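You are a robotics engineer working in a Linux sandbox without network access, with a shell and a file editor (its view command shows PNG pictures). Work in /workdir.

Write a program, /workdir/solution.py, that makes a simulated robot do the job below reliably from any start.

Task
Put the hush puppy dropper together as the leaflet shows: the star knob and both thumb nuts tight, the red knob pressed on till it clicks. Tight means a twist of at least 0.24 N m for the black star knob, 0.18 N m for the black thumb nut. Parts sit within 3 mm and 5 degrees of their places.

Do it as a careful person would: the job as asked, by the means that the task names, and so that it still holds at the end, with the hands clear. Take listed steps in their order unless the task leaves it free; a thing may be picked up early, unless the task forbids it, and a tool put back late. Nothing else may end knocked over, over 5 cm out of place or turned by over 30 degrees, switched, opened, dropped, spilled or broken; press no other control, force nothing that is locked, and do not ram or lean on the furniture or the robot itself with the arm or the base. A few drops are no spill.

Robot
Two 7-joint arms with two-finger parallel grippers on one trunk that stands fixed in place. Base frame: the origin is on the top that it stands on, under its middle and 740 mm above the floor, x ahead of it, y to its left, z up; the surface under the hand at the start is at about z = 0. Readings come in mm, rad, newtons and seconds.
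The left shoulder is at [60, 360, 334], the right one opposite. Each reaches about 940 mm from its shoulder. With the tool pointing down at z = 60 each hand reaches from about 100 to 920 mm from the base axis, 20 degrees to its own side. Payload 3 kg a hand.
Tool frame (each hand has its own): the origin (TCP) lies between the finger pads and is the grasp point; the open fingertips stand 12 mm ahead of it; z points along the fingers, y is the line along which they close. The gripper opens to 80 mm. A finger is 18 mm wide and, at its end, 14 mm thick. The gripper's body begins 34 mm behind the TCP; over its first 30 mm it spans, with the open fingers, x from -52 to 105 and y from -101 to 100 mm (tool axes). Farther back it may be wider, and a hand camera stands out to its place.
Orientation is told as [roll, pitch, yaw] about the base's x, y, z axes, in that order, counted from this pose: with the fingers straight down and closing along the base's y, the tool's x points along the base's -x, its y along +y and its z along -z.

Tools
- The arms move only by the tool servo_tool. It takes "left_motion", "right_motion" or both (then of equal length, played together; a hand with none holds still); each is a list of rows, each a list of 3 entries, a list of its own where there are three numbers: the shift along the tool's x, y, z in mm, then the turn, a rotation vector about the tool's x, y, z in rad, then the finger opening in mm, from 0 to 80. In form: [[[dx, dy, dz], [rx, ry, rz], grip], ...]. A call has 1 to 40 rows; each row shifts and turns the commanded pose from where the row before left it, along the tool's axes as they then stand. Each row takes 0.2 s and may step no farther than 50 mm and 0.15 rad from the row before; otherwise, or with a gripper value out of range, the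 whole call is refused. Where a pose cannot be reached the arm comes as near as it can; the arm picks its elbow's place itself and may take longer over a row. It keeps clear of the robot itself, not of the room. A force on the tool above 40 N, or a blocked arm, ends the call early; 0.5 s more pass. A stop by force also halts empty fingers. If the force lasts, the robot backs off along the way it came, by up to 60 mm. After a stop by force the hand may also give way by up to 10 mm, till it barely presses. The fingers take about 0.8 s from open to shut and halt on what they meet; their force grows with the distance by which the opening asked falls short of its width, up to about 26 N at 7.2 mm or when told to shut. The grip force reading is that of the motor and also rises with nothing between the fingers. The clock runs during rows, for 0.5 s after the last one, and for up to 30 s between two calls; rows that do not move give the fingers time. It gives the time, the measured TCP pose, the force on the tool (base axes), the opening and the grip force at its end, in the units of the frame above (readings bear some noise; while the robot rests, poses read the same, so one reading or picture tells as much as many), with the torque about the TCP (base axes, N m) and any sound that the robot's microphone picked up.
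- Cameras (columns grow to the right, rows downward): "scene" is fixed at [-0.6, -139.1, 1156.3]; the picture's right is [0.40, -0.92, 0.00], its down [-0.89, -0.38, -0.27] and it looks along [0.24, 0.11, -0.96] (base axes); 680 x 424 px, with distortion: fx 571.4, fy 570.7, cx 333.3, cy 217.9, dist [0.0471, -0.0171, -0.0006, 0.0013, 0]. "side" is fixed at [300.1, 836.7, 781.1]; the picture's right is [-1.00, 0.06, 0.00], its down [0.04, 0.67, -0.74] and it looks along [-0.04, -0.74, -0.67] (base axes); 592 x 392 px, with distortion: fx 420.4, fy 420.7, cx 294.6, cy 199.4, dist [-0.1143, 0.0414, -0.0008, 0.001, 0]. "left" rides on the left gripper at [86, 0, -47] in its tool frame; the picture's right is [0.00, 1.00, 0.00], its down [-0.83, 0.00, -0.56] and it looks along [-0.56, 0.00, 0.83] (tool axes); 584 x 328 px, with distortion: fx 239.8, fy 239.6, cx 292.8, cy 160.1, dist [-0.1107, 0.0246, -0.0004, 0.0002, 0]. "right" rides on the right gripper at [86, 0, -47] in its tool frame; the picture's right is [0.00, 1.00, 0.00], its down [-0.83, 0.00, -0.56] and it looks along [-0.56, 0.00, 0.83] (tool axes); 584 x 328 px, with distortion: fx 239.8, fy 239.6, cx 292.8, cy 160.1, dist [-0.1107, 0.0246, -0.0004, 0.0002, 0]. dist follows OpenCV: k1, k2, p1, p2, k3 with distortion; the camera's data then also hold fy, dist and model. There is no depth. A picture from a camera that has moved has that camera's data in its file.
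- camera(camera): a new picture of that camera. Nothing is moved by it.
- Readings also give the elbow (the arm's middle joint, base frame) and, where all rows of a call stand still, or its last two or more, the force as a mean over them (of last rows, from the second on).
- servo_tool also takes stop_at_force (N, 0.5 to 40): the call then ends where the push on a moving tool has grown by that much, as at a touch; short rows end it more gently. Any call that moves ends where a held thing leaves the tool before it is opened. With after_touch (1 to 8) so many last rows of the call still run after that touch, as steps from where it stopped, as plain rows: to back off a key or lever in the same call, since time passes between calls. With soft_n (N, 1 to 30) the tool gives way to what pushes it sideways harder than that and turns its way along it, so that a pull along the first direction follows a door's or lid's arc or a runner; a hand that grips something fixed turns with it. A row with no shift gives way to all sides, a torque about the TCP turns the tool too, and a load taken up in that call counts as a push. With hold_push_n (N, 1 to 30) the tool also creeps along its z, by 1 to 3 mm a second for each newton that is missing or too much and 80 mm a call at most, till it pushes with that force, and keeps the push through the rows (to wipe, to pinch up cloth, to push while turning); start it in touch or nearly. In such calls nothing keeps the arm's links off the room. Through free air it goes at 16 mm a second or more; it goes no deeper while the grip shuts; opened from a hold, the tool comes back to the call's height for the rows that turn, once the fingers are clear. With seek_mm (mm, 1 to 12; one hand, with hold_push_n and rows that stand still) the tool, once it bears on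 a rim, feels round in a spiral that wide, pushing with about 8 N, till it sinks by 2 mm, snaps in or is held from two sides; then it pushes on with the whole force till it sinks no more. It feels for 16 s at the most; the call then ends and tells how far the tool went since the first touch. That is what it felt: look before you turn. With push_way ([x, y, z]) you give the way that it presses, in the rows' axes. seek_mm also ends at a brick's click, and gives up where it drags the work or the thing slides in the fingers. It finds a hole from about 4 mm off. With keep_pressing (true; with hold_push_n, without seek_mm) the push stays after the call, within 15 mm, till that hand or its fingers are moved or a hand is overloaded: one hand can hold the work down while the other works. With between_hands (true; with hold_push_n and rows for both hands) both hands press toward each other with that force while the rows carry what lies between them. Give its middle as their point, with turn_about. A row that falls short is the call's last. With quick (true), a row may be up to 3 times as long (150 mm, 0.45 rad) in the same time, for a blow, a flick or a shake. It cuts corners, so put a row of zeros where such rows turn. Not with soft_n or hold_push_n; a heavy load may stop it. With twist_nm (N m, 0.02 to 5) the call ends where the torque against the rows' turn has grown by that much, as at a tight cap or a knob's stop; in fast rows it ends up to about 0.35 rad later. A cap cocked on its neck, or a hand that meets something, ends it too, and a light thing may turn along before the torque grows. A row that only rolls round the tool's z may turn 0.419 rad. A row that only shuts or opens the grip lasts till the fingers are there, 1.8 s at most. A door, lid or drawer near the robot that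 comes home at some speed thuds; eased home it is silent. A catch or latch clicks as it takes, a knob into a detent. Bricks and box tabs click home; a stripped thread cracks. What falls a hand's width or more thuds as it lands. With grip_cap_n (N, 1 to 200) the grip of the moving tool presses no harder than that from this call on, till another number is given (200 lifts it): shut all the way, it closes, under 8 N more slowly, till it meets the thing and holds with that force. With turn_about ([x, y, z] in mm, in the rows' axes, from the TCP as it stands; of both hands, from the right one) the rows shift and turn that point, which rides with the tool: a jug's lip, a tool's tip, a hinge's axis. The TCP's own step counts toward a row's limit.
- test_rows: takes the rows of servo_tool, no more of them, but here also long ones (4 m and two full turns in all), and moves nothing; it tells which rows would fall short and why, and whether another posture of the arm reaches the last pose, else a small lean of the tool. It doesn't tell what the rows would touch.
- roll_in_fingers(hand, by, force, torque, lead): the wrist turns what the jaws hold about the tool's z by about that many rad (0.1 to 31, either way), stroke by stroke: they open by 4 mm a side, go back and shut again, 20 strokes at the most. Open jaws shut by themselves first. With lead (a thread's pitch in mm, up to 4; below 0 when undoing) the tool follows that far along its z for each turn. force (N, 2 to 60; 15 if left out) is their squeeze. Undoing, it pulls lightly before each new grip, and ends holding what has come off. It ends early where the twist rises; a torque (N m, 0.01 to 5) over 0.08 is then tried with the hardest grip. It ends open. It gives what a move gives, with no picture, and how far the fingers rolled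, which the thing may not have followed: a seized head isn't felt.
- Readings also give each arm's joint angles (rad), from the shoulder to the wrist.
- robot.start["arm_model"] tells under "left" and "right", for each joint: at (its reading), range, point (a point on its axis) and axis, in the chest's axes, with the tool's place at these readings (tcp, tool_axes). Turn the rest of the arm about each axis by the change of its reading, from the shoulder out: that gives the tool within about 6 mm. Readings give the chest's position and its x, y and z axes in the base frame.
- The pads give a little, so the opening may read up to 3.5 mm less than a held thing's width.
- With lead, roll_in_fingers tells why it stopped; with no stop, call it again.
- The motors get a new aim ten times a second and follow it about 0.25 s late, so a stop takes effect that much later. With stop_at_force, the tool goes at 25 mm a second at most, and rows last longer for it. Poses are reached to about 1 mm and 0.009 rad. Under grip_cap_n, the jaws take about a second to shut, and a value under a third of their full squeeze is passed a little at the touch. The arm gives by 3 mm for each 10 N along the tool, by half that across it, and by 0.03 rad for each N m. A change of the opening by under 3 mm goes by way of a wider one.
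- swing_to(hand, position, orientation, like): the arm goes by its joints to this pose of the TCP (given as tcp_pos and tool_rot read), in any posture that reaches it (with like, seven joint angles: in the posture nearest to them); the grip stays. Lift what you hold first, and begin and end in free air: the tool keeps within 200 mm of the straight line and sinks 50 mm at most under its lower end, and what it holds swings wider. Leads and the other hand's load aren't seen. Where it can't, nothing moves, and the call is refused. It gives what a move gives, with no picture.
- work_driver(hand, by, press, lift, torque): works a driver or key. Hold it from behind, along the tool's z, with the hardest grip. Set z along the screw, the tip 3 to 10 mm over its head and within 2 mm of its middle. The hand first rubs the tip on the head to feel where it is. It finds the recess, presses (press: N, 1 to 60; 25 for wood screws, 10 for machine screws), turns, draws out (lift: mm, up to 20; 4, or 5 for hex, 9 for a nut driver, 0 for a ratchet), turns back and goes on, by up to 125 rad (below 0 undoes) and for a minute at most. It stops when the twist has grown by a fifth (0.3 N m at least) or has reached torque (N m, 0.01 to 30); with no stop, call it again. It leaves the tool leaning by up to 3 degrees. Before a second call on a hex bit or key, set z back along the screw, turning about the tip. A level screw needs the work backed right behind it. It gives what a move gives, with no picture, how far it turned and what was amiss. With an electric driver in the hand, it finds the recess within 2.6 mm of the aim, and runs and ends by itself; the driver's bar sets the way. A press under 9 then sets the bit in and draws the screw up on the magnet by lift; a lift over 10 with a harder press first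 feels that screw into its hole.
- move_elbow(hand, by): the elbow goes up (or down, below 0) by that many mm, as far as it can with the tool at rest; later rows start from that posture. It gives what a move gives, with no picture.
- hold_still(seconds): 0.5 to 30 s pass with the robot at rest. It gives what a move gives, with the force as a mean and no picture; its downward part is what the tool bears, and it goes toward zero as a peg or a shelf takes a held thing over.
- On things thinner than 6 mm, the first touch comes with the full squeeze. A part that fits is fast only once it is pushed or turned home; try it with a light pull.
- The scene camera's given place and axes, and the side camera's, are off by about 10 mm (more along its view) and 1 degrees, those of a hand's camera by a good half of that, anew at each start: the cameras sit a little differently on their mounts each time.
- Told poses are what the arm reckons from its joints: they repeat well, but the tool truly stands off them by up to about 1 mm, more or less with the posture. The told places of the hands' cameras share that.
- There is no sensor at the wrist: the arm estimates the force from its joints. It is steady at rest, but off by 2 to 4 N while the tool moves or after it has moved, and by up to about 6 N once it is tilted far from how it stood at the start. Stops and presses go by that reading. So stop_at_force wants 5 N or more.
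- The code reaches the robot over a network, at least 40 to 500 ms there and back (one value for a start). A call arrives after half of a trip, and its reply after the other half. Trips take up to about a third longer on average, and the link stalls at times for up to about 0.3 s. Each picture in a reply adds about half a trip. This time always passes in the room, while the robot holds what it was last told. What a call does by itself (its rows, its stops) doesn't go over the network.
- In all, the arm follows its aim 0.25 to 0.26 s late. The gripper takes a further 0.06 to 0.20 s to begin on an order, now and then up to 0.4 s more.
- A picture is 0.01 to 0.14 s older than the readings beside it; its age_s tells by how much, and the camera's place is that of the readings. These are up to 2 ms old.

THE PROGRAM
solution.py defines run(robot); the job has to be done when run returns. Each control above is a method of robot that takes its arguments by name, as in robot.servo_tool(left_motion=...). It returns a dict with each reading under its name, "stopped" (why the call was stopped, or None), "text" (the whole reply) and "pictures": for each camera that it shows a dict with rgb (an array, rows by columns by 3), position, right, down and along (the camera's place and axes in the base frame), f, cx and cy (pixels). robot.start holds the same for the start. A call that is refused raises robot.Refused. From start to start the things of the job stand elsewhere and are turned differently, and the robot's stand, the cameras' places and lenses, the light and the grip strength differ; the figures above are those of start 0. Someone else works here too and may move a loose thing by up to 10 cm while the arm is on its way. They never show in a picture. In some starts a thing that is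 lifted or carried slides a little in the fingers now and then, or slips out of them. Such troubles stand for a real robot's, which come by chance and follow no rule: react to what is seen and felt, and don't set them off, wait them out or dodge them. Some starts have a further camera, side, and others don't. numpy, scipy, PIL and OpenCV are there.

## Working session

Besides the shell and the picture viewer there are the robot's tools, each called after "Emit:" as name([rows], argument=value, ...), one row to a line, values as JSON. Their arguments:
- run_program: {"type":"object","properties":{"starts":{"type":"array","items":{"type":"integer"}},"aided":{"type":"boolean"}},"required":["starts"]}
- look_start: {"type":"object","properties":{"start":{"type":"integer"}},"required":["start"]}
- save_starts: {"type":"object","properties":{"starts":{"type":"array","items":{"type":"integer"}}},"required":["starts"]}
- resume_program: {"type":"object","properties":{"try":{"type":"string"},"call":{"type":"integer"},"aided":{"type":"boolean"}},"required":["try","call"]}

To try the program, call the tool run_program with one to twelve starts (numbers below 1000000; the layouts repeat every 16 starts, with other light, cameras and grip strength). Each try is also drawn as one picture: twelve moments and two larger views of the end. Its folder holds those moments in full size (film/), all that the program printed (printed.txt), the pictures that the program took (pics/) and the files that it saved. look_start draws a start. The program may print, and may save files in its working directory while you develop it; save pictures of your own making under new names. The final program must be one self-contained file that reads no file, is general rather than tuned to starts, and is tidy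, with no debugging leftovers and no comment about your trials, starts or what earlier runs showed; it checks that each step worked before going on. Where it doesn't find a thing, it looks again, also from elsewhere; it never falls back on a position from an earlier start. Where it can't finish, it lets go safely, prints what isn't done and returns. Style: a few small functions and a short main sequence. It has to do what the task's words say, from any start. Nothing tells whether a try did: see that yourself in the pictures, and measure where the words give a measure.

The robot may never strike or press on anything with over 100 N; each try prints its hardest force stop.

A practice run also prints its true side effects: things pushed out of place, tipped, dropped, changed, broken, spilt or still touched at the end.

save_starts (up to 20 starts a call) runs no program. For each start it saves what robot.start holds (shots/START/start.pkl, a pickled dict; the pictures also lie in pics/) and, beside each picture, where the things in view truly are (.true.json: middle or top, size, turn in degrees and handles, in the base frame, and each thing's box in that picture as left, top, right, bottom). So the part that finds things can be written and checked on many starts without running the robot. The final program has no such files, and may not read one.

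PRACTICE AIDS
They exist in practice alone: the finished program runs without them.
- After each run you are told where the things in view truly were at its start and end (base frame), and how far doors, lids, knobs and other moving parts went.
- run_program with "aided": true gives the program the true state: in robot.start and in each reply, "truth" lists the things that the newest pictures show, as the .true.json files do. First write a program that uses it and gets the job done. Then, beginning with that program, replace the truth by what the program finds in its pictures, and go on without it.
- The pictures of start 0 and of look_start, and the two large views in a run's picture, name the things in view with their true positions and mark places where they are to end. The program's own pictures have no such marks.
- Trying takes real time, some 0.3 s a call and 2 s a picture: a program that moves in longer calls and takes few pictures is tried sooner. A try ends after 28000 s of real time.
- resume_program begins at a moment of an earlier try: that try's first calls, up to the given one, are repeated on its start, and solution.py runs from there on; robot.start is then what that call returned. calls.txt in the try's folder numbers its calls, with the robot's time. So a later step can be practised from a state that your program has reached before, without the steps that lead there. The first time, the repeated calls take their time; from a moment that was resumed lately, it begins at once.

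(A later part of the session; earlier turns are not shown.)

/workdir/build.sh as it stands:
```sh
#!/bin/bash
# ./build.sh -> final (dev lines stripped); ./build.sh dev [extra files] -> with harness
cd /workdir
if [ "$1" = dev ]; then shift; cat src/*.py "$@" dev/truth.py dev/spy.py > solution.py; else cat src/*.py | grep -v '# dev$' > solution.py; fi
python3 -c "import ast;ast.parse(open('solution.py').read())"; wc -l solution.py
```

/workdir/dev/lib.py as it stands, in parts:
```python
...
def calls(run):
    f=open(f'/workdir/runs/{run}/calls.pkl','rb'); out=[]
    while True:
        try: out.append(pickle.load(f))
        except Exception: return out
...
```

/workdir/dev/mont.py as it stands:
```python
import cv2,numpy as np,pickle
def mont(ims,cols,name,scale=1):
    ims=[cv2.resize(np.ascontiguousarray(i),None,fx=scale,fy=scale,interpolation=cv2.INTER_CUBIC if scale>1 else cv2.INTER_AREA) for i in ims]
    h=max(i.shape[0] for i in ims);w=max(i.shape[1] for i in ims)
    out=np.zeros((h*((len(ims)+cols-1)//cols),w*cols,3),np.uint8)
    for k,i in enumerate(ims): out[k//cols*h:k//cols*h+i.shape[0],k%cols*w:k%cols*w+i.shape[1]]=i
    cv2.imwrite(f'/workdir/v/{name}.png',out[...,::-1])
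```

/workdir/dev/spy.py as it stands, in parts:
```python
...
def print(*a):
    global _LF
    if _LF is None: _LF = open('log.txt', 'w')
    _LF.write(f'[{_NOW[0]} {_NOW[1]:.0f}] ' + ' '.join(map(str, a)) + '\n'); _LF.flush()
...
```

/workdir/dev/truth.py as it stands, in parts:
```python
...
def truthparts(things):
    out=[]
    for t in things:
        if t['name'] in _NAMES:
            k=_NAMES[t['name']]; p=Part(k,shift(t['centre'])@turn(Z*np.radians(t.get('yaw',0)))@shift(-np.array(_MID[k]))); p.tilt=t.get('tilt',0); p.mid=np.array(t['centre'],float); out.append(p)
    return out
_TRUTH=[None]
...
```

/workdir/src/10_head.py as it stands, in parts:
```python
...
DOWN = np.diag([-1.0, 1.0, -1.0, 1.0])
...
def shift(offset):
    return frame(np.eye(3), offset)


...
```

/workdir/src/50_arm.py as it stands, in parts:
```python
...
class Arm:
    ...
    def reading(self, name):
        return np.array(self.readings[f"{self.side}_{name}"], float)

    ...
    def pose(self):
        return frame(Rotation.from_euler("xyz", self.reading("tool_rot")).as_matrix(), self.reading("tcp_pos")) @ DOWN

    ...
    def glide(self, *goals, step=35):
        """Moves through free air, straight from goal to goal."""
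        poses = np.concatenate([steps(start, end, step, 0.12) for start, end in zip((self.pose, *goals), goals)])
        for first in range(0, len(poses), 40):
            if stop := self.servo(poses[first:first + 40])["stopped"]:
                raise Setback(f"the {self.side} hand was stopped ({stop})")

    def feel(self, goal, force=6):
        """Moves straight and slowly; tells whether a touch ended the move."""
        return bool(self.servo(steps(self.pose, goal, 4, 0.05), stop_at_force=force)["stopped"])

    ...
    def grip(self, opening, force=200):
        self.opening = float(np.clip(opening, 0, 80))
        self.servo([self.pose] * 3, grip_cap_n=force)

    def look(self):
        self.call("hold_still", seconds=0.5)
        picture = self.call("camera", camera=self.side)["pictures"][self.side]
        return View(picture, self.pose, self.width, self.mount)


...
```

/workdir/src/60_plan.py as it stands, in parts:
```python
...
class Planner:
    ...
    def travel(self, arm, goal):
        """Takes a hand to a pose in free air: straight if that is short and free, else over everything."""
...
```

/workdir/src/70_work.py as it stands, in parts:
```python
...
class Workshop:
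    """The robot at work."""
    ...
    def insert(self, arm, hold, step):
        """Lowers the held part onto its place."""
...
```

```bash
cd /workdir && for s in 11 2; do echo "--- $s"; cat runs/009_start$s/log.txt | cut -c1-260 | tail -n +18; done
```

```text
--- 11
[50 62] ===== cup
[50 62] choose cup right total 2.8 direct fitter right 2.4 tilt 30 world 30 [ 0. -2. 22.]
[63 94] seen cup 0.84 [ 0.03  0.34 -0.29] at [226.1  32.1   8.3] lean 0.0 | err [0.1 0.1 0.3] tilt 0
[67 98] at grasp [ 0.33 -0.65  0.1 ]
[68 100] gripped 55.9 24.9 [1.1 0.1 1.3]
[71 103] load loose [ 0.66 -0.09 -0.35] [-0.03  0.89 -0.01] 0.60 -> 0.66 at [225.5  31.4  58.2] lean 0.9 | err [-0.3 -0.5  1.2] tilt 0
[81 116] load loose [ 1.1  -0.01  0.18] [ 0.04  3.97 -0.01] 0.34 -> 0.65 at [339.5 147.1  59.7] lean 3.9 | err [-0.4  0.1  0.7] tilt 3
[81 116] assembly [-0.1  -0.06 -0.13] -0.05
[81 116]   bearer [ 0.01  0.01 -0.  ] [0.   0.   0.01] 0.50 at [338.9 145.9  -1. ] lean 0.0 | err [-0.1  0.2 -1.5] tilt 0
[83 118] hover [ 0.39 -0.1  -0.11] [ 0.6 -0.4  2. ]
[86 121] STOP servo_tool stopped in row 4 (right hand): the force on the tool changed by as much as was asked; the commanded pose now lies on the row's line, as far along as t
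[86 121] felt [-0.51  0.4   1.59] [ 0.4 -1.5  2. ]
[99 132] assembly [-0.66  0.34 -0.26] 0.1
[99 132]   bearer [ 0.07 -0.   -0.01] [ 0.   -0.   -0.01] 0.62 at [338.3 146.2  -1.2] lean 0.0 | err [-0.7  0.6 -1.7] tilt 0
[99 132] seated cup [-0.39  0.01  2.02] 0.85 at [338.4 146.6  16.8] lean 0.0 | err [-0.6  0.6  0.8] tilt 0
[99 132] ===== arm
[99 132] choose arm right total 0.4 direct fitter right 0.1 tilt 0 world 0 [ 0. 44. 14.]
[114 147] seen arm 0.71 [0.   0.93 0.17] at [209.9 314.9   8.9] lean 0.0 | err [0.3 0.8 0.9] tilt 0
[118 152] at grasp [-0.62  0.02 -0.64]
[119 154] gripped 35.8 25.2 [ 1.5 -0.9  3.2]
[122 156] load loose [ 0.58 -0.08 -0.45] [ 0.08 -0.01 -0.22] 0.50 -> 0.65 at [210.5 314.8  59.1] lean 0.1 | err [0.9 0.9 1.1] tilt 0
[136 170] load loose [ 0.67  0.07 -0.26] [ 0.11 -0.17 -0.09] 0.65 -> 0.68 at [339.2 147.  143. ] lean 0.3 | err [ 0.8 -0.1 -0.2] tilt 0
[136 170] assembly [0.94 0.02 0.42] -0.12
[136 170]   bearer [0.02 0.02 0.  ] [ 0.    0.   -0.01] 0.32 at [339.3 146.3  -0.8] lean 0.0 | err [ 0.3  0.6 -1.3] tilt 0
[138 173] hover [ 0.19 -0.07 -1.06] [-0.1 -0.4 -0.1]
[141 176] STOP servo_tool stopped in row 7 (right hand): the force on the tool changed by as much as was asked; the commanded pose now lies on the row's line, as far along as t
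[141 176] felt [ 0.49 -0.07  0.94] [-0.7 -0.6  0. ]
[154 187] assembly [-0.23  0.1   0.08] -0.12
[154 187]   bearer [-0.08  0.   -0.  ] [ 0. -0. -0.] 0.67 at [339.  146.5  -0.7] lean 0.0 | err [-0.   0.8 -1.2] tilt 0
[154 187] seated arm [-0.24  1.12  0.85] 0.70 at [340.1 146.7  88.1] lean 0.0 | err [0.6 0.6 0.1] tilt 0
[154 187] ===== star knob
[154 187] choose star knob right total 2.9 direct fitter right 0.1 tilt 0 world 0 [ 1.  0. 25.]
[168 202] seen star knob 0.56 [-0.27 -1.77  1.33] at [420.1 -72.8   9.6] lean 0.0 | err [-0.9 -0.8  1.6] tilt 0
[172 206] at grasp [ 0.71 -0.6   0.59]
[173 208] gripped 34.7 25.0 [1.7 0.1 1. ]
[176 210] load loose [-0.69  0.75  1.39] [-0.05  0.23 -0.02] 0.24 -> 0.65 at [419.9 -72.4  58.4] lean 0.2 | err [-0.1 -0.3  0.4] tilt 0
[190 223] load loose [-0.88  0.78  0.96] [ 0.02  0.06 -0.01] 0.40 -> 0.68 at [443.8 144.3 156.1] lean 0.1 | err [ 0.8 -0.7  0.1] tilt 0
[190 223] assembly [ 0.34 -0.62  0.11] 0.08
[190 223]   bearer [ 0.08  0.11 -0.01] [ 0.   -0.    0.02] 0.60 at [339.4 145.9  -0.6] lean 0.0 | err [ 0.4  0.2 -1.1] tilt 0
[192 225] hover [-0.36  0.1   0.69] [ 1.1 -0.1  2.3]
[195 228] STOP servo_tool stopped in row 4 (right hand): the force on the tool changed by as much as was asked; the commanded pose now lies on the row's line, as far along as t
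[195 228] felt [ 0.44 -1.   13.09] [ 1.3 -1.6  0.4]
[196 233] STOP servo_tool stopped in row 5 (right hand): it sank and bears again, or is held from two sides; the commanded pose is now the measured one
[196 233] sought [ 1.14 -0.9   9.09] [0.  0.4 1.3] the right tool went since the first touch: [0.6, -0.7, -4.0] / stopped in row 5 (right hand): it sank and bears again, or is held from two sides; the commanded pose is now the measured one
[197 301] rolled [0.64 0.8  4.39] [ 0.9 -0.4  0.7] fingers rolled: 18.85 / strokes: 7
[198 366] rolled [0.84 0.5  0.09] [0.1 0.6 1. ] fingers rolled: 15.708 / strokes: 6
[199 403] STOP roll_in_fingers the twist at the wrist rose to the torque asked for
[199 403] rolled [ 0.64  0.6  -0.91] [ 0.2 -1.2  1.2] fingers rolled: 3.456 / strokes: 4 / stopped: the twist at the wrist rose to the torque asked for
[212 413] assembly [-0.15  0.08  0.4 ] 0.03
[212 413]   bearer [-0.02  0.14 -0.  ] [-0. -0.  0.] 0.58 at [339.2 146.1  -0.2] lean 0.0 | err [ 0.2  0.4 -0.7] tilt 0
[212 413] seated star knob [ 1.02 -0.05  1.32] 0.51 at [444.1 143.1 105.1] lean 0.0 | err [ 0.1 -0.9  1.1] tilt 0
[212 413] ===== nozzle
[212 413] choose nozzle left total 1.0 direct fitter right 0.3 tilt 0 world 0 [ 0.  0. 48.]
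[215 419] REFUSED swing_to it found no way there; nothing moved [ 128. -179.  280.]
[229 436] seen nozzle 0.62 [-0.68  0.62 -0.66] at [ 127.4 -178.7    0.3] lean 0.0 | err [-0.6  0.3  0.3] tilt 0
[233 441] at grasp [-0.68  0.04 -0.08]
[234 442] gripped 44.9 24.6 [-0.8  0.2  1.1]
[237 445] load loose [-0.28  0.11 -0.11] [ 0.09  0.26 -0.  ] 0.54 -> 0.64 at [ 127.3 -178.5   49.4] lean 0.3 | err [0.3 0.4 0.4] tilt 0
[251 460] load loose [-0.4  -0.1   0.13] [ 0.03 -0.34 -0.  ] 0.61 -> 0.63 at [339.4 144.8 144.2] lean 0.5 | err [-0.4 -0.1  0.2] tilt 0
[251 460] assembly [-0.67  0.6  -0.82] -0.09
[251 460]   bearer [ 0.04 -0.01  0.02] [0.   0.   0.01] 0.57 at [339.7 146.8  87.8] lean 0.0 | err [ 0.2  0.7 -0.2] tilt 0
[253 463] hover [ 0.23  0.02 -0.12] [-0.1 -0.9  0. ]
[256 467] STOP servo_tool stopped in row 11 (left hand): the force on the tool passed its limit at 40 N (the readings are from after the stop); the commanded pose is now the me
[256 467] felt [ 0.33 -0.08  0.28] [-0.7 -0.9  0. ]
[269 478] assembly [-0.6  -0.08 -0.68] 0.01
[269 478]   bearer [ 0.18 -0.    0.  ] [-0. -0.  0.] 0.53 at [339.3 146.7  87.1] lean 0.0 | err [-0.3  0.6 -0.9] tilt 0
[269 478] seated nozzle [0.18 0.98 1.19] 0.58 at [340.2 146.5  70.3] lean 0.0 | err [-0.8  0.5  0.3] tilt 0
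[269 478] ===== ring
[269 478] choose ring right total 1.0 direct fitter right 0.7 tilt 0 world 0 [ 0.  0. 10.]
[284 495] seen ring 0.70 [ 0.29 -0.79  0.13] at [359.8 -80.   16.4] lean 0.0 | err [-0.2 -0.  -0.1] tilt 0
[288 500] at grasp [ 0.55  0.01 -0.24]
[289 502] gripped 46.1 7.2 [0.9 0.  1.7]
[290 503] STOP servo_tool stopped in row 5 (right hand): the held thing left the tool; the commanded pose is now the measured one
[290 503] Traceback (most recent call last):
  File "solution.py", line 1354, in run
    try: _run(_Spy(robot))
         ~~~~^^^^^^^^^^^^^
  File "solution.py", line 1299, in run
    workshop.assemble(step)
    ~~~~~~~~~~~~~~~~~^^^^^^
  File "solution.py", line 1287, in assemble
    self.pick_up(part, plan)
    ~~~~~~~~~~~~^^^^^^^^^^^^
  File "solution.py", line 1196, in pick_up
    arm.glide(shift(50 * Z) @ arm.pose, step=10)
    ~~~~~~~~~^^^^^^^^^^^^^^^^^^^^^^^^^^^^^^^^^^^
  File "solution.py", line 694, in glide
    raise Setback(f"the {self.side} hand was stopped ({stop})")
<run_path>.Setback: the right hand was stopped (stopped in row 5 (right hand): the held thing left the tool; the commanded pose is now the measured one)

[290 503] END wall 909 cpu 28 MB 299
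--- 2
[51 68] ===== cup
[51 68] choose cup right total 3.8 direct fitter right 2.4 tilt 30 world 30 [ 0. -2. 22.]
[65 99] seen cup 0.85 [2.26 0.33 4.46] at [99.9 21.4  0.2] lean 0.0 | err [-0.1  0.4  0.2] tilt 0
[69 104] at grasp [ 0.09  0.2  -0.71]
[70 106] gripped 54.5 22.5 [-0.2 -0.7  2.2]
[73 109] load loose [ 0.97 -0.02  0.14] [0.05 0.86 0.02] 0.34 -> 0.58 at [99.1 20.4 50.2] lean 0.9 | err [-0.8 -0.4  0.2] tilt 0
[80 119] load loose [ 1.03  0.06 -1.36] [-0.   -0.54 -0.01] 0.56 -> 0.60 at [317.  197.4  61.4] lean 0.6 | err [0.1 0.4 1.4] tilt 0
[80 119] assembly [ 0.21  0.47 -0.51] 0.13
[80 119]   bearer [ 0.05  0.01 -0.01] [-0.  0.  0.] 0.45 at [318.  197.8  -1.6] lean 0.0 | err [ 0.  -0.2 -2.1] tilt 0
[82 122] hover [-0.92  0.4  -0.17] [-0.3 -1.4  2.1]
[85 125] STOP servo_tool stopped in row 4 (right hand): the force on the tool changed by as much as was asked; the commanded pose now lies on the row's line, as far along as t
[85 125] felt [ 0.08 -0.2   1.63] [-1.   0.6  1.6]
[100 137] assembly [-0.29 -0.13  0.14] -0.15
[100 137]   bearer [ 0.01  0.01 -0.01] [ 0.  0. -0.] 0.63 at [317.7 197.8  -1.4] lean 0.0 | err [-0.3 -0.3 -1.9] tilt 0
[100 137] seated cup [0.15 0.24 1.88] 0.81 at [318.  197.7  16.5] lean 0.0 | err [-0.  -0.3  0.5] tilt 0
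[100 137] ===== arm
[100 137] choose arm right total 0.5 direct fitter right 0.1 tilt 0 world 0 [ 0. 44. 14.]
[115 152] seen arm 0.66 [0.56 0.64 0.01] at [398.  342.2   7.7] lean 0.0 | err [-0.2  0.3 -0.3] tilt 0
[119 157] at grasp [ 0.76 -0.08  0.86]
[120 158] gripped 35.9 22.6 [-1.   1.2  4.4]
[123 161] load loose [ 0.41 -0.01 -1.14] [ 0.01 -1.43  0.01] 0.32 -> 0.36 at [398.3 342.3  57.1] lean 1.5 | err [-0.3  0.3  0.5] tilt 0
[137 178] load loose [-0.15  0.03  0.83] [ 0.03  1.12 -0.01] 0.43 -> 0.46 at [317.9 197.7 143. ] lean 1.3 | err [-0.2 -0.2 -0.1] tilt 2
[137 178] assembly [ 0.19 -0.05  0.2 ] 0.09
[137 178]   bearer [ 0.17 -0.05 -0.01] [-0.   -0.    0.01] 0.29 at [318.1 197.6  -1.2] lean 0.0 | err [ 0.1 -0.4 -1.7] tilt 0
[139 180] hover [ 0.89 -0.63 -0.18] [-1.8 -0.1  1.4]
[142 184] STOP servo_tool stopped in row 7 (right hand): the force on the tool changed by as much as was asked; the commanded pose now lies on the row's line, as far along as t
[142 184] felt [0.29 0.07 1.02] [-0.9 -0.9 -0.6]
[155 196] assembly [ 0.06 -0.02 -0.04] 0.03
[155 196]   bearer [ 0.12 -0.07 -0.  ] [0.   0.   0.01] 0.55 at [318.3 197.5  -1.3] lean 0.0 | err [ 0.3 -0.5 -1.8] tilt 0
[155 196] seated arm [-0.49  0.04  0.8 ] 0.54 at [318.3 198.   87.5] lean 0.0 | err [-0.2  0.3 -0.5] tilt 0
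[155 196] ===== star knob
[155 196] choose star knob left total 0.4 direct fitter right 0.1 tilt 0 world 0 [ 1.  0. 20.]
[170 216] seen star knob 0.58 [-0.77  1.14 -0.26] at [ 301.2 -222.2    1. ] lean 0.0 | err [-0.8  1.8  1. ] tilt 0
[174 221] at grasp [-0.02  0.29  0.52]
[175 223] gripped 34.2 22.8 [0.1 1.1 0.6]
[178 226] load loose [ 1.11 -0.85 -0.65] [ 0.06 -1.7  -0.01] 0.26 -> 0.60 at [ 299.9 -221.2   51.9] lean 1.7 | err [-0.   2.2  1.9] tilt 0
[192 240] load loose [-0.25 -0.26  0.26] [-0.01  0.71 -0.  ] 0.60 -> 0.64 at [422.9 193.6 156.1] lean 0.6 | err [-1.9  0.6  1.1] tilt 2
[192 240] assembly [-0.02  0.15 -0.15] -0.12
[192 240]   bearer [-0.15 -0.08 -0.01] [ 0.    0.   -0.05] 0.64 at [318.1 197.7  -1.4] lean 0.0 | err [ 0.1 -0.4 -1.9] tilt 0
[194 242] hover [-0.26  0.2   0.13] [1.3 1.8 1.5]
[197 245] STOP servo_tool stopped in row 3 (left hand): the force on the tool changed by as much as was asked; the commanded pose now lies on the row's line, as far along as th
[197 245] felt [-0.56  0.3  14.73] [1.4 1.9 0.8]
[198 251] STOP servo_tool stopped in row 5 (left hand): it sank and bears again, or is held from two sides; the commanded pose is now the measured one
[198 251] sought [-2.26  0.2  10.33] [2.5 0.8 1.4] the left tool went since the first touch: [-2.0, 0.1, -4.0] / head pan, tilt: [0.262, 1.138] / stopped in row 5 (left hand): it sank and bears again, or is held from two sides; the commanded pose is now the me
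[199 319] rolled [-1.76  0.5   6.33] [-0.1  0.7 -0.2] head pan, tilt: [0.262, 1.138] / fingers rolled: 19.373 / strokes: 7
[200 382] rolled [-1.26  0.1   2.53] [-0.2  1.4 -1.1] head pan, tilt: [0.262, 1.138] / fingers rolled: 15.708 / strokes: 6
[201 415] STOP roll_in_fingers the twist at the wrist rose to the torque asked for
[201 415] rolled [-1.96  0.2   1.23] [ 0.6  0.9 -1. ] head pan, tilt: [0.262, 1.138] / fingers rolled: 2.356 / strokes: 4 / stopped: the twist at the wrist rose to the torque asked for
[214 426] assembly [-0.26  0.11  0.67] 0.16
[214 426]   bearer [-0.26 -0.13  0.01] [-0.    0.   -0.02] 0.59 at [317.6 197.6  -0.7] lean 0.0 | err [-1.4 -0.4 -1.2] tilt 0
[214 426] seated star knob [-0.38  1.26  1.77] 0.53 at [423.8 194.9 105. ] lean 0.0 | err [ 0.8 -0.1  1. ] tilt 0
[214 426] ===== nozzle
[214 426] choose nozzle right total 2.0 direct fitter right 0.3 tilt 15 world 15 [ 0. -2. 48.]
[229 446] seen nozzle 0.70 [ 0.96 -0.47 -0.26] at [ 242.  -127.9    8. ] lean 0.0 | err [ 0.   0.1 -0. ] tilt 0
[233 451] at grasp [-0.27 -0.2  -0.5 ]
[234 453] gripped 44.8 23.3 [-0.6  1.1  2. ]
[237 456] load loose [0.42 0.11 0.01] [-0.03  0.14  0.  ] 0.59 -> 0.64 at [ 241.8 -128.4   58.1] lean 0.2 | err [-0.2 -0.3  0.1] tilt 0
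[251 472] load loose [-0.12  0.02  0.07] [-0.1   0.02 -0.02] 0.60 -> 0.60 at [317.4 197.  144.5] lean 0.3 | err [-0.7  0.2 -0.5] tilt 0
[251 472] assembly [ 0.18  0.09 -0.71] 0.31
[251 472]   bearer [ 0.05 -0.1   0.02] [-0.    0.   -0.06] 0.59 at [318.3 198.   87.4] lean 0.0 | err [-0.2  0.6 -0.6] tilt 0
[253 474] hover [ 0.07  0.77 -0.39] [-1.4  2.2  2.7]
[256 479] STOP servo_tool stopped in row 11 (right hand): the force on the tool changed by as much as was asked; the commanded pose now lies on the row's line, as far along as 
[256 479] felt [ 0.47 -0.53  1.01] [-0.6  0.8  1.7]
[269 491] assembly [-0.39 -0.04 -0.88] -0.35
[269 491]   bearer [ 0.14 -0.05  0.02] [-0.    0.    0.03] 0.61 at [318.  198.2  86.5] lean 0.0 | err [-0.5  0.4 -1.5] tilt 0
[269 491] seated nozzle [0.85 0.56 1.43] 0.64 at [318.6 197.3  69.9] lean 0.0 | err [-0.4  0.3 -0.1] tilt 0
[269 491] ===== ring
[269 491] choose ring right total 0.9 direct fitter right 0.7 tilt 0 world 0 [ 0.  0. 10.]
[283 509] seen ring 0.70 [ 0.73 -0.53 -0.5 ] at [360.  -29.7  15.8] lean 0.0 | err [-0.   0.3 -0.7] tilt 0
[287 514] at grasp [ 0.11  0.19 -0.23]
[288 517] gripped 45.2 7.1 [-0.3  0.8  1.1]
[289 518] STOP servo_tool stopped in row 6 (right hand): the held thing left the tool; the commanded pose is now the measured one
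[289 518] Traceback (most recent call last):
  File "solution.py", line 1354, in run
    try: _run(_Spy(robot))
         ~~~~^^^^^^^^^^^^^
  File "solution.py", line 1299, in run
    workshop.assemble(step)
    ~~~~~~~~~~~~~~~~~^^^^^^
  File "solution.py", line 1287, in assemble
    self.pick_up(part, plan)
    ~~~~~~~~~~~~^^^^^^^^^^^^
  File "solution.py", line 1196, in pick_up
    arm.glide(shift(50 * Z) @ arm.pose, step=10)
    ~~~~~~~~~^^^^^^^^^^^^^^^^^^^^^^^^^^^^^^^^^^^
  File "solution.py", line 694, in glide
    raise Setback(f"the {self.side} hand was stopped ({stop})")
<run_path>.Setback: the right hand was stopped (stopped in row 6 (right hand): the held thing left the tool; the commanded pose is now the measured one)

[289 518] END wall 950 cpu 26 MB 298
```

```bash
cd /workdir && cat dev/m1.py; ls runs/009_start11/pics | tail -8; ls runs/009_start11/film; tail -8 runs/009_start11/calls.txt | cut -c1-400; python3 - <<'E'
import sys; sys.path.insert(0,'dev')
exec(open('dev/lib.py').read())
for r in ('009_start11','009_start2'):
    C=calls(r)
    for n,k,rep in C[-3:]:
        print(n,{a:b for a,b in k.items() if 'motion' not in a}); print(rep['text'])
E
```

```text
import sys,glob,cv2
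sys.path.insert(0,'/workdir/dev')
from mont import mont
d=sys.argv[1]; pat=sys.argv[2]; cols=int(sys.argv[3]); sc=float(sys.argv[4])
fs=sorted(glob.glob(f'/workdir/runs/{d}/pics/{pat}.png'))
if len(sys.argv)>5:
    lo,hi=int(sys.argv[5]),int(sys.argv[6]); fs=[f for f in fs if lo<=int(f.split('/')[-1].split('_')[0])<=hi]
ims=[]
for f in fs:
    i=cv2.imread(f)[...,::-1].copy(); cv2.putText(i,f.split('/')[-1][:-4],(5,20),0,.6,(255,0,255),2); ims.append(i)
mont(ims,cols,'a',sc)
303_left.json
303_left.png
311_right.json
311_right.png
315_right.json
315_right.png
318_right.json
318_right.png
00_0s.png
01_18s.png
02_42s.png
03_62s.png
04_95s.png
05_116s.png
06_148s.png
07_176s.png
08_208s.png
09_301s.png
10_450s.png
11_503s.png
282 494.7 s hold_still
283 494.8 s camera
284 495.1 s test_rows
285 496.5 s servo_tool
286 498.5 s servo_tool
287 499.7 s servo_tool
288 501.7 s servo_tool
289 503.2 s servo_tool
servo_tool {'stop_at_force': 6}
time_s: 499.7
left_tcp_pos: [289.7, 659.9, 390.1]
left_tool_rot: [0.0, 0.001, 0.9]
left_ft_force: [0.2, -1.1, 0.3]
left_wrist_torque: [0.16, -0.06, -0.09]
left_gripper_width: 79.9
left_grasp_force: 0.0
left_joint angles: [-0.937, -0.565, 0.017, 2.47, 0.01, 1.239, -0.026]
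left_elbow: [2.0, 279.0, 645.1]
right_tcp_pos: [359.3, -80.1, 27.1]
right_tool_rot: [-0.007, 0.002, 0.166]
right_ft_force: [0.5, 0.2, 1.4]
right_wrist_torque: [0.07, 0.09, 0.15]
right_gripper_width: 58.0
right_grasp_force: 0.0
right_joint angles: [0.728, 0.351, 0.012, 2.646, -0.066, 0.15, 0.641]
right_elbow: [198.2, -234.7, 603.1]
right joints allow a turn about the tool's z of: [2.269, -5.061]
chest position: [-0.1, 0.1, 334.0]
chest axes: [[1.0, 0.0, 0.0], [0.0, 1.0, 0.0], [0.0, 0.0, 1.0]]
stops so far: 1, the hardest at 40 N
servo_tool {'grip_cap_n': 5}
time_s: 501.7
left_tcp_pos: [289.7, 659.9, 390.1]
left_tool_rot: [0.0, 0.001, 0.9]
left_ft_force: [0.3, -1.3, 0.2]
left_mean force: [0.31, -1.23, 0.32]
left_wrist_torque: [0.14, 0.0, -0.09]
left_gripper_width: 79.9
left_grasp_force: 0.0
left_joint angles: [-0.937, -0.565, 0.017, 2.47, 0.01, 1.239, -0.026]
left_elbow: [2.0, 279.0, 645.1]
right_tcp_pos: [359.3, -80.1, 27.2]
right_tool_rot: [-0.007, 0.002, 0.166]
right_ft_force: [0.9, 0.0, 1.7]
right_mean force: [0.66, 0.18, 1.61]
right_wrist_torque: [0.12, 0.15, 0.14]
right_gripper_width: 46.1
right_grasp_force: 7.2
right_joint angles: [0.728, 0.351, 0.012, 2.646, -0.066, 0.15, 0.641]
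right_elbow: [198.2, -234.7, 603.1]
right joints allow a turn about the tool's z of: [2.269, -5.061]
chest position: [-0.1, 0.1, 334.0]
chest axes: [[1.0, 0.0, 0.0], [0.0, 1.0, 0.0], [0.0, 0.0, 1.0]]
stops so far: 1, the hardest at 40 N
servo_tool {}
time_s: 503.2
left_tcp_pos: [289.8, 659.8, 390.1]
left_tool_rot: [0.0, 0.001, 0.9]
left_ft_force: [0.4, -1.1, 0.3]
left_wrist_torque: [0.2, -0.01, -0.14]
left_gripper_width: 79.9
left_grasp_force: 0.2
left_joint angles: [-0.937, -0.565, 0.017, 2.47, 0.01, 1.239, -0.024]
left_elbow: [2.0, 279.0, 645.1]
right_tcp_pos: [358.9, -80.2, 55.6]
right_tool_rot: [-0.005, -0.004, 0.164]
right_ft_force: [0.6, -0.9, 0.7]
right_wrist_torque: [0.21, 0.08, 0.08]
right_gripper_width: 31.5
right_grasp_force: 0.1
right_joint angles: [0.719, 0.25, 0.024, 2.674, -0.059, 0.216, 0.635]
right_elbow: [177.8, -254.0, 619.8]
right joints allow a turn about the tool's z of: [2.269, -5.061]
chest position: [-0.1, 0.1, 334.0]
chest axes: [[1.0, 0.0, 0.0], [0.0, 1.0, 0.0], [0.0, 0.0, 1.0]]
stops so far: 1, the hardest at 40 N
stopped in row 5 (right hand): the held thing left the tool; the commanded pose is now the measured one
servo_tool {'stop_at_force': 6}
time_s: 514.1
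left_tcp_pos: [290.1, 659.5, 389.6]
left_tool_rot: [0.0, 0.002, 0.899]
left_ft_force: [-0.7, 1.1, -1.4]
left_wrist_torque: [0.08, -0.09, -0.28]
left_gripper_width: 80.0
left_grasp_force: 0.1
left_joint angles: [-0.932, -0.565, 0.014, 2.471, 0.009, 1.237, -0.024]
left_elbow: [0.9, 278.9, 645.2]
right_tcp_pos: [359.8, -29.6, 26.5]
right_tool_rot: [0.005, -0.005, 0.279]
right_ft_force: [-0.5, 0.7, 1.2]
right_wrist_torque: [-0.21, 0.03, 0.08]
right_gripper_width: 57.8
right_grasp_force: 0.1
right_joint angles: [0.824, 0.401, 0.007, 2.539, -0.007, 0.194, 0.557]
right_elbow: [194.9, -213.0, 592.9]
right joints allow a turn about the tool's z of: [2.269, -5.061]
chest position: [0.0, 0.0, 334.3]
chest axes: [[1.0, 0.0, 0.0], [0.0, 1.0, 0.0], [0.0, 0.0, 1.0]]
head pan, tilt: [0.262, 1.138]
servo_tool {'grip_cap_n': 5}
time_s: 516.6
left_tcp_pos: [290.1, 659.6, 389.6]
left_tool_rot: [0.0, 0.002, 0.899]
left_ft_force: [-0.6, 0.9, -1.3]
left_mean force: [-0.56, 0.95, -1.42]
left_wrist_torque: [0.16, 0.01, -0.28]
left_gripper_width: 80.0
left_grasp_force: 0.0
left_joint angles: [-0.932, -0.565, 0.014, 2.471, 0.009, 1.237, -0.024]
left_elbow: [0.9, 278.9, 645.2]
right_tcp_pos: [359.8, -29.7, 26.4]
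right_tool_rot: [0.005, -0.005, 0.279]
right_ft_force: [-0.3, 0.8, 1.1]
right_mean force: [-0.41, 0.65, 1.04]
right_wrist_torque: [-0.23, 0.04, 0.06]
right_gripper_width: 45.2
right_grasp_force: 7.1
right_joint angles: [0.824, 0.401, 0.007, 2.539, -0.007, 0.194, 0.557]
right_elbow: [194.9, -213.0, 592.9]
right joints allow a turn about the tool's z of: [2.269, -5.061]
chest position: [0.0, 0.0, 334.3]
chest axes: [[1.0, 0.0, 0.0], [0.0, 1.0, 0.0], [0.0, 0.0, 1.0]]
head pan, tilt: [0.262, 1.138]
servo_tool {}
time_s: 518.4
left_tcp_pos: [290.1, 659.5, 389.6]
left_tool_rot: [0.0, 0.002, 0.899]
left_ft_force: [-0.6, 0.8, -1.1]
left_wrist_torque: [-0.06, -0.17, -0.21]
left_gripper_width: 80.0
left_grasp_force: 0.1
left_joint angles: [-0.932, -0.565, 0.014, 2.471, 0.009, 1.237, -0.024]
left_elbow: [0.9, 278.9, 645.2]
right_tcp_pos: [360.0, -29.9, 60.5]
right_tool_rot: [0.007, -0.009, 0.279]
right_ft_force: [-0.5, 1.0, 2.1]
right_wrist_torque: [-0.18, 0.05, 0.07]
right_gripper_width: 35.0
right_grasp_force: 0.1
right_joint angles: [0.822, 0.293, 0.009, 2.567, -0.007, 0.271, 0.559]
right_elbow: [175.0, -234.8, 612.9]
right joints allow a turn about the tool's z of: [2.269, -5.061]
chest position: [0.0, 0.0, 334.3]
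chest axes: [[1.0, 0.0, 0.0], [0.0, 1.0, 0.0], [0.0, 0.0, 1.0]]
head pan, tilt: [0.262, 1.138]
stopped in row 6 (right hand): the held thing left the tool; the commanded pose is now the measured one
```

View /workdir/runs/009_start11/film.png

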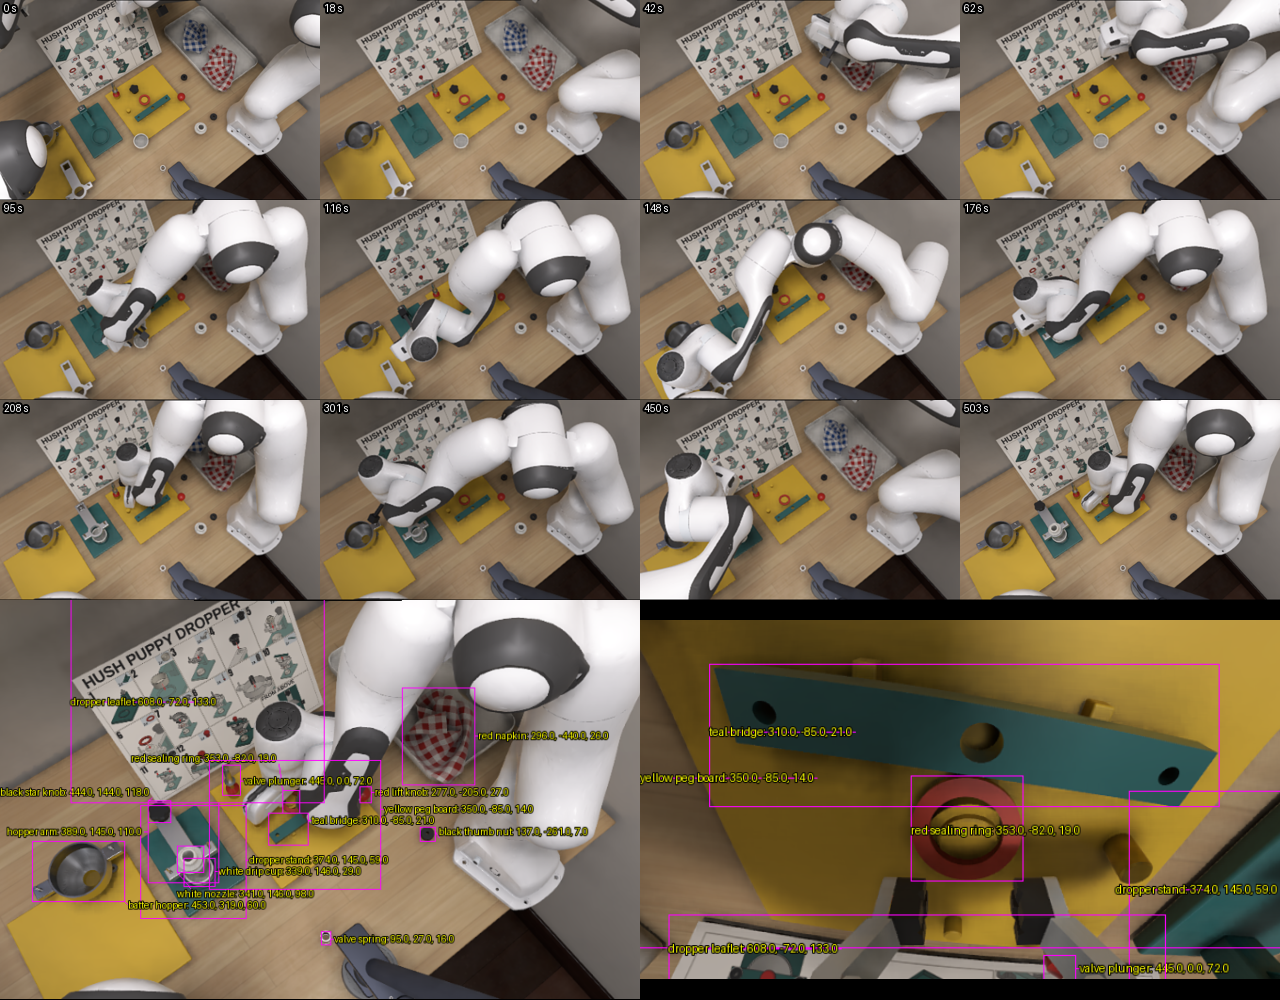

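```bash
cd /workdir && for d in runs/007_* runs/008_* runs/009_*; do echo $d $(grep END $d/log.txt) $(stat -c '%w %y' $d/log.txt | awk '{print $2,$5}' | sed 's/\.[0-9]*//g'); done; python3 - <<'E'
import cv2,numpy as np,glob
ims=[]
for r in ('009_start11','009_start2'):
    for f in sorted(glob.glob(f'/workdir/runs/{r}/pics/*.png'))[-3:]:
        ims.append(cv2.imread(f))
cv2.imwrite('/workdir/v/a.png',np.vstack([np.hstack(ims[:3]),np.hstack(ims[3:])]))
E
```

```text
runs/007_start0 [48 65] END wall 75 cpu 0 MB 87 13:45:44 13:46:59
runs/007_start1 [48 59] END wall 80 cpu 0 MB 87 13:44:54 13:46:14
runs/007_start11 [48 62] END wall 76 cpu 0 MB 87 13:44:52 13:46:08
runs/007_start12 [48 60] END wall 73 cpu 0 MB 87 13:45:18 13:46:31
runs/007_start13 [48 64] END wall 83 cpu 0 MB 87 13:44:29 13:45:52
runs/007_start15 [48 68] END wall 80 cpu 0 MB 87 13:45:24 13:46:44
runs/007_start3 [48 59] END wall 79 cpu 0 MB 86 13:44:28 13:45:47
runs/007_start4 [48 59] END wall 75 cpu 0 MB 87 13:45:20 13:46:35
runs/007_start5 [48 62] END wall 77 cpu 0 MB 87 13:44:53 13:46:10
runs/007_start7 [48 67] END wall 77 cpu 0 MB 87 13:45:47 13:47:04
runs/007_start8 [48 62] END wall 81 cpu 0 MB 86 13:44:28 13:45:49
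runs/007_start9 [48 63] END wall 74 cpu 0 MB 87 13:45:22 13:46:36
runs/008_start11 [101 133] END wall 193 cpu 19 MB 264 14:13:26 14:15:57
runs/008_start13 [156 183] END wall 260 cpu 17 MB 263 14:13:28 14:17:04
runs/009_start11 [290 503] END wall 909 cpu 28 MB 299 14:48:10 15:02:23
runs/009_start2 [289 518] END wall 950 cpu 26 MB 298 14:48:14 15:03:04
```

View /workdir/v/a.png

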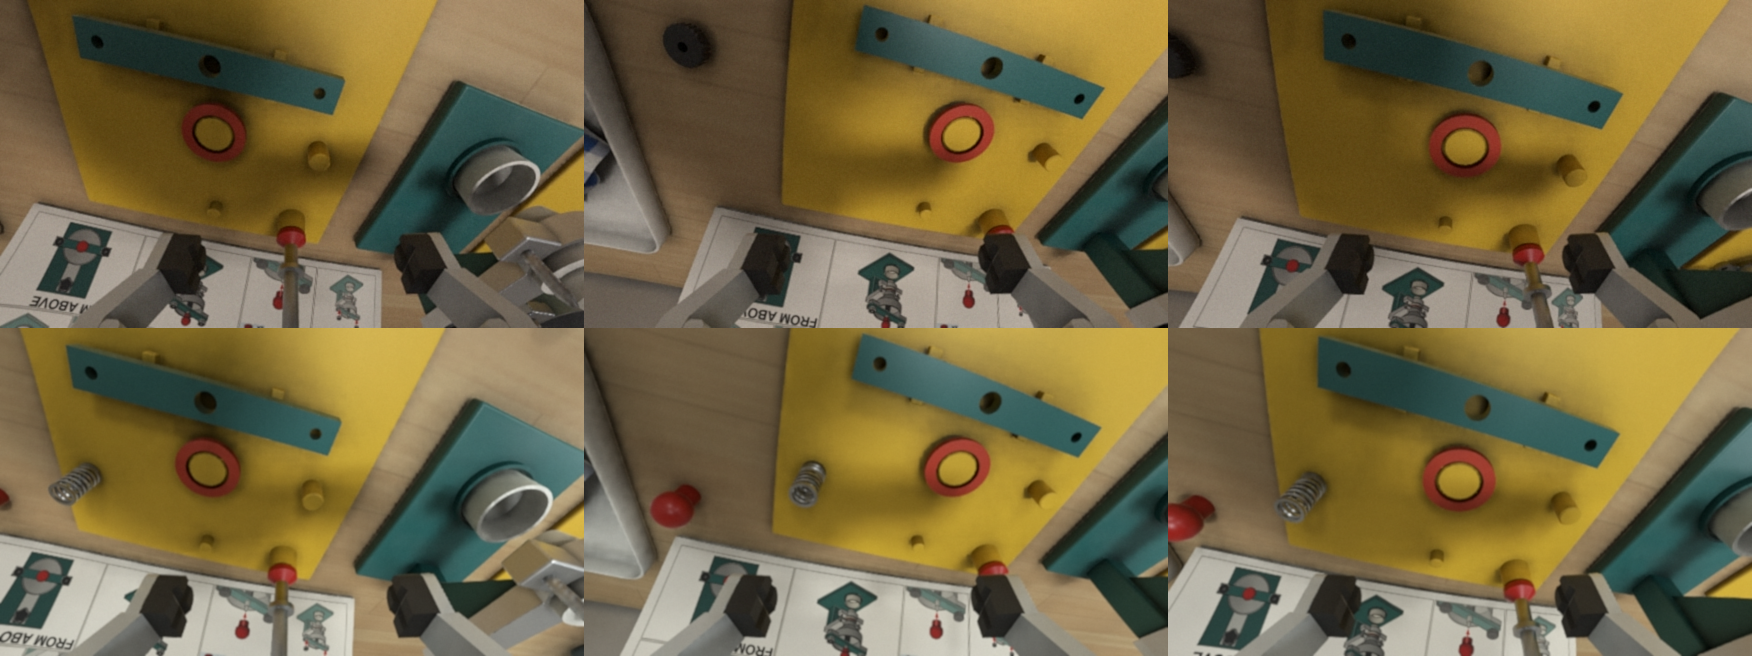

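```bash
cd /workdir && cat > dev/x_ring.py <<'E'

def run(robot):
    w = Workshop(robot); arm = w.arms[1]
    def ring(): return next(p for p in truthparts(_TRUTH[0]) if p.kind=='ring')
    w.travel(arm, shift((360,-60,200))@DOWN); arm.look()
    for depth, force in ((3.5,5),(3.5,10),(3.5,200),(6,10),(8,10),(8,200),(3.5,3)):
        arm.look(); c = ring().mid; print('try', depth, force, c)
        tool = shift(c+depth*Z)@DOWN; arm.opening=58.
        arm.glide(shift(30*Z)@tool); arm.feel(shift(6*Z)@tool); arm.feel(tool)
        arm.grip(0, force); print(' gripped', arm.width, arm.reading('grasp_force'), arm.pose[:3,3])
        arm.look(); print(' later', arm.width, arm.reading('grasp_force'), ring().mid)
        try:
            arm.glide(shift(40*Z)@tool, step=10); arm.look(); print(' lifted', arm.width, arm.reading('grasp_force'), ring().mid, ring().tilt)
            arm.glide(shift((60,0,100))@tool); arm.glide(shift(20*Z)@tool); arm.look(); print(' carried', arm.width, arm.reading('grasp_force'), ring().mid-arm.pose[:3,3], ring().tilt)
            arm.feel(shift(1*Z)@tool)
        except Setback as e: print(' lost', arm.width)
        arm.grip(58); arm.glide(shift(80*Z)@tool)
E
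./build.sh dev dev/x_ring.py
```

```text
1374 solution.py
```

Emit:
run_program(starts=[13], aided=true)

```text
start 13: the program ran to its end; ended at 112 s after 99 calls; force stops 0; side effects: none; picture: runs/010_start13/film.png
truly, at the start (base frame, mm): dropper stand middle [368.0, 169.0, 59.0], turned -93.0 degrees; white drip cup middle [330.0, -283.0, 13.0], turned -173.0 degrees; hopper arm middle [362.0, 319.0, 30.0], turned 81.0 degrees; white nozzle middle [184.0, 207.0, 28.0], turned -149.0 degrees; red sealing ring middle [360.0, -80.0, 19.0], turned -90.0 degrees; batter hopper middle [337.0, 503.0, 60.0], turned -82.0 degrees; valve plunger middle [445.0, 0.0, 72.0], turned -90.0 degrees; valve spring middle [231.0, -173.0, 24.0], turned 177.0 degrees; teal bridge middle [310.0, -85.0, 21.0], turned -90.0 degrees; black star knob middle [279.0, 65.0, 16.0], turned -54.0 degrees; black thumb nut middle [333.0, 38.0, 15.0], turned -15.0 degrees; black thumb nut middle [166.0, -120.0, 7.0], turned 109.0 degrees; red lift knob middle [432.0, 61.0, 19.0], turned -62.0 degrees; dropper leaflet middle [614.0, -77.0, 133.0], turned -91.0 degrees; yellow parts board middle [354.0, 393.0, 4.0], turned -95.0 degrees; yellow peg board middle [350.0, -85.0, 14.0], turned -90.0 degrees
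truly, at the end (base frame, mm): dropper stand middle [368.0, 169.0, 59.0], turned -93.0 degrees; white drip cup middle [330.0, -283.0, 13.0], turned -173.0 degrees; hopper arm middle [362.0, 319.0, 30.0], turned 81.0 degrees; white nozzle middle [184.0, 207.0, 28.0], turned -149.0 degrees; red sealing ring middle [363.0, -81.0, 21.0], turned -75.0 degrees; batter hopper middle [337.0, 503.0, 60.0], turned -82.0 degrees; valve plunger middle [443.0, 8.0, 72.0], turned -76.0 degrees; valve spring middle [242.0, -166.0, 24.0], turned -178.0 degrees; teal bridge middle [314.0, -76.0, 21.0], turned -87.0 degrees; black star knob middle [279.0, 65.0, 16.0], turned -54.0 degrees; black thumb nut middle [331.0, 51.0, 9.0], turned -18.0 degrees; black thumb nut middle [166.0, -120.0, 7.0], turned 109.0 degrees; red lift knob middle [432.0, 62.0, 19.0], turned -62.0 degrees; yellow peg board middle [353.0, -82.0, 14.0], turned -87.0 degrees; dropper leaflet middle [614.0, -77.0, 133.0], turned -91.0 degrees; yellow t-shirt middle [311.0, 758.0, 41.0], its own corners (two of the hem, then the upper outer ends) [[231.0, 770.0, 6.0], [315.0, 785.0, 5.0], [332.0, 657.0, 5.0], [257.0, 834.0, 6.0]], the middle of its top edge [394.0, 689.0, 6.0], 16% lying open
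```

```bash
cd /workdir && cat runs/010_start13/log.txt | cut -c1-150; python3 dev/m1.py 010_start13 '*right' 3 1 1 36; ls runs/010_start13/pics | grep png | tr '\n' ' '
```

```text
[7 7] try 3.5 5 [360. -80.  19.]
[11 13]  gripped 46.5 5.7 [359.5 -80.3  22.2]
[13 14]  later 46.5 5.4 [360. -81.  19.]
[14 16] STOP servo_tool stopped in row 5 (right hand): the held thing left the tool; the commanded pose is now the measured one
[14 16]  lost 28.0
[18 20] try 3.5 10 [361. -80.  19.]
[22 26]  gripped 46.5 7.8 [360.7 -80.1  22.7]
[24 28]  later 46.5 7.8 [361. -80.  19.]
[25 30] STOP servo_tool stopped in row 4 (right hand): the held thing left the tool; the commanded pose is now the measured one
[25 30]  lost 26.6
[29 33] try 3.5 200 [361. -79.  19.]
[33 39]  gripped 45.9 32.9 [360.2 -79.   22.2]
[35 40]  later 45.9 33.2 [361. -79.  19.]
[38 44]  lifted 22.7 28.1 [361. -79.  55.] 2
[42 48]  carried 22.7 28.0 [ 0.2  0.3 -7.8] 2
[43 49] STOP servo_tool stopped in row 5 (right hand): the force on the tool changed by as much as was asked; the commanded pose now lies on the row's
[47 53] try 6 10 [361. -79.  19.]
[51 59]  gripped 46.5 8.6 [360.9 -79.1  25.8]
[53 60]  later 46.5 9.2 [361. -79.  19.]
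[54 62] STOP servo_tool stopped in row 4 (right hand): the held thing left the tool; the commanded pose is now the measured one
[54 62]  lost 32.2
[58 66] try 8 10 [361. -79.  19.]
[62 72]  gripped 46.2 9.3 [360.7 -79.   27.4]
[64 73]  later 46.2 9.4 [361. -79.  19.]
[65 74] STOP servo_tool stopped in row 4 (right hand): the held thing left the tool; the commanded pose is now the measured one
[65 74]  lost 34.7
[69 78] try 8 200 [362. -79.  19.]
[73 84]  gripped 45.6 33.4 [362.2 -79.   26.8]
[75 85]  later 45.6 33.0 [362. -79.  19.]
[78 88]  lifted 21.8 33.1 [361. -79.  57.] 1
[82 92]  carried 21.8 32.5 [ -0.9  -0.1 -12.6] 2
[83 94] STOP servo_tool stopped in row 5 (right hand): the force on the tool changed by as much as was asked; the commanded pose now lies on the row's
[87 98] try 3.5 3 [361. -78.  20.]
[91 105]  gripped 45.6 4.6 [360.5 -77.6  22.9]
[93 106]  later 45.6 4.5 [361. -78.  20.]
[96 109]  lifted 13.7 0.0 [363. -81.  21.] 9
[97 110] STOP servo_tool stopped in row 1 (right hand): the held thing left the tool; the commanded pose is now the measured one
[97 110]  lost 0.0
[99 112] END wall 182 cpu 0 MB 121
000_left.png 000_right.png 000_scene.png 000_side.png 006_right.png 008_right.png 015_right.png 021_right.png 029_right.png 035_right.png 042_right.png 045_right.png 050_right.png 056_right.png 063_right.png 069_right.png 076_right.png 082_right.png 089_right.png 093_right.png 097_right.png 103_right.png 111_right.png 114_right.png 
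```

View /workdir/v/a.png

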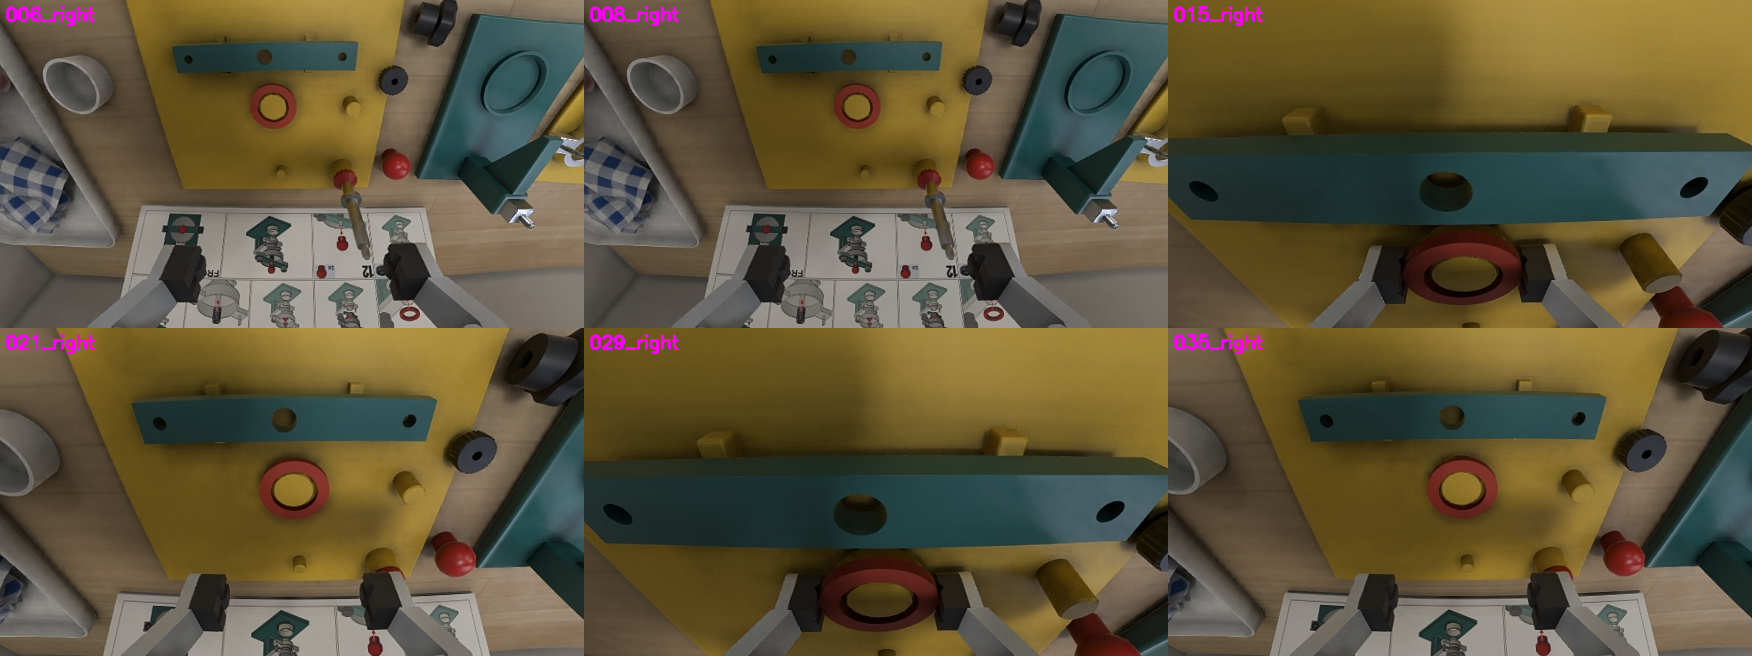

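```bash
cd /workdir && python3 - <<'E'
import cv2,numpy as np,glob
ims=[cv2.resize(cv2.imread(f'/workdir/runs/010_start13/pics/{n}_right.png')[128:328,142:442],None,fx=2,fy=2,interpolation=cv2.INTER_CUBIC) for n in ('042','045','056','093','103','114')]
im=np.vstack([np.hstack(ims[:3]),np.hstack(ims[3:])])
cv2.imwrite('/workdir/v/a.png',(255*(im/255)**.7).astype(np.uint8))
E
```

```text
(no output)
```

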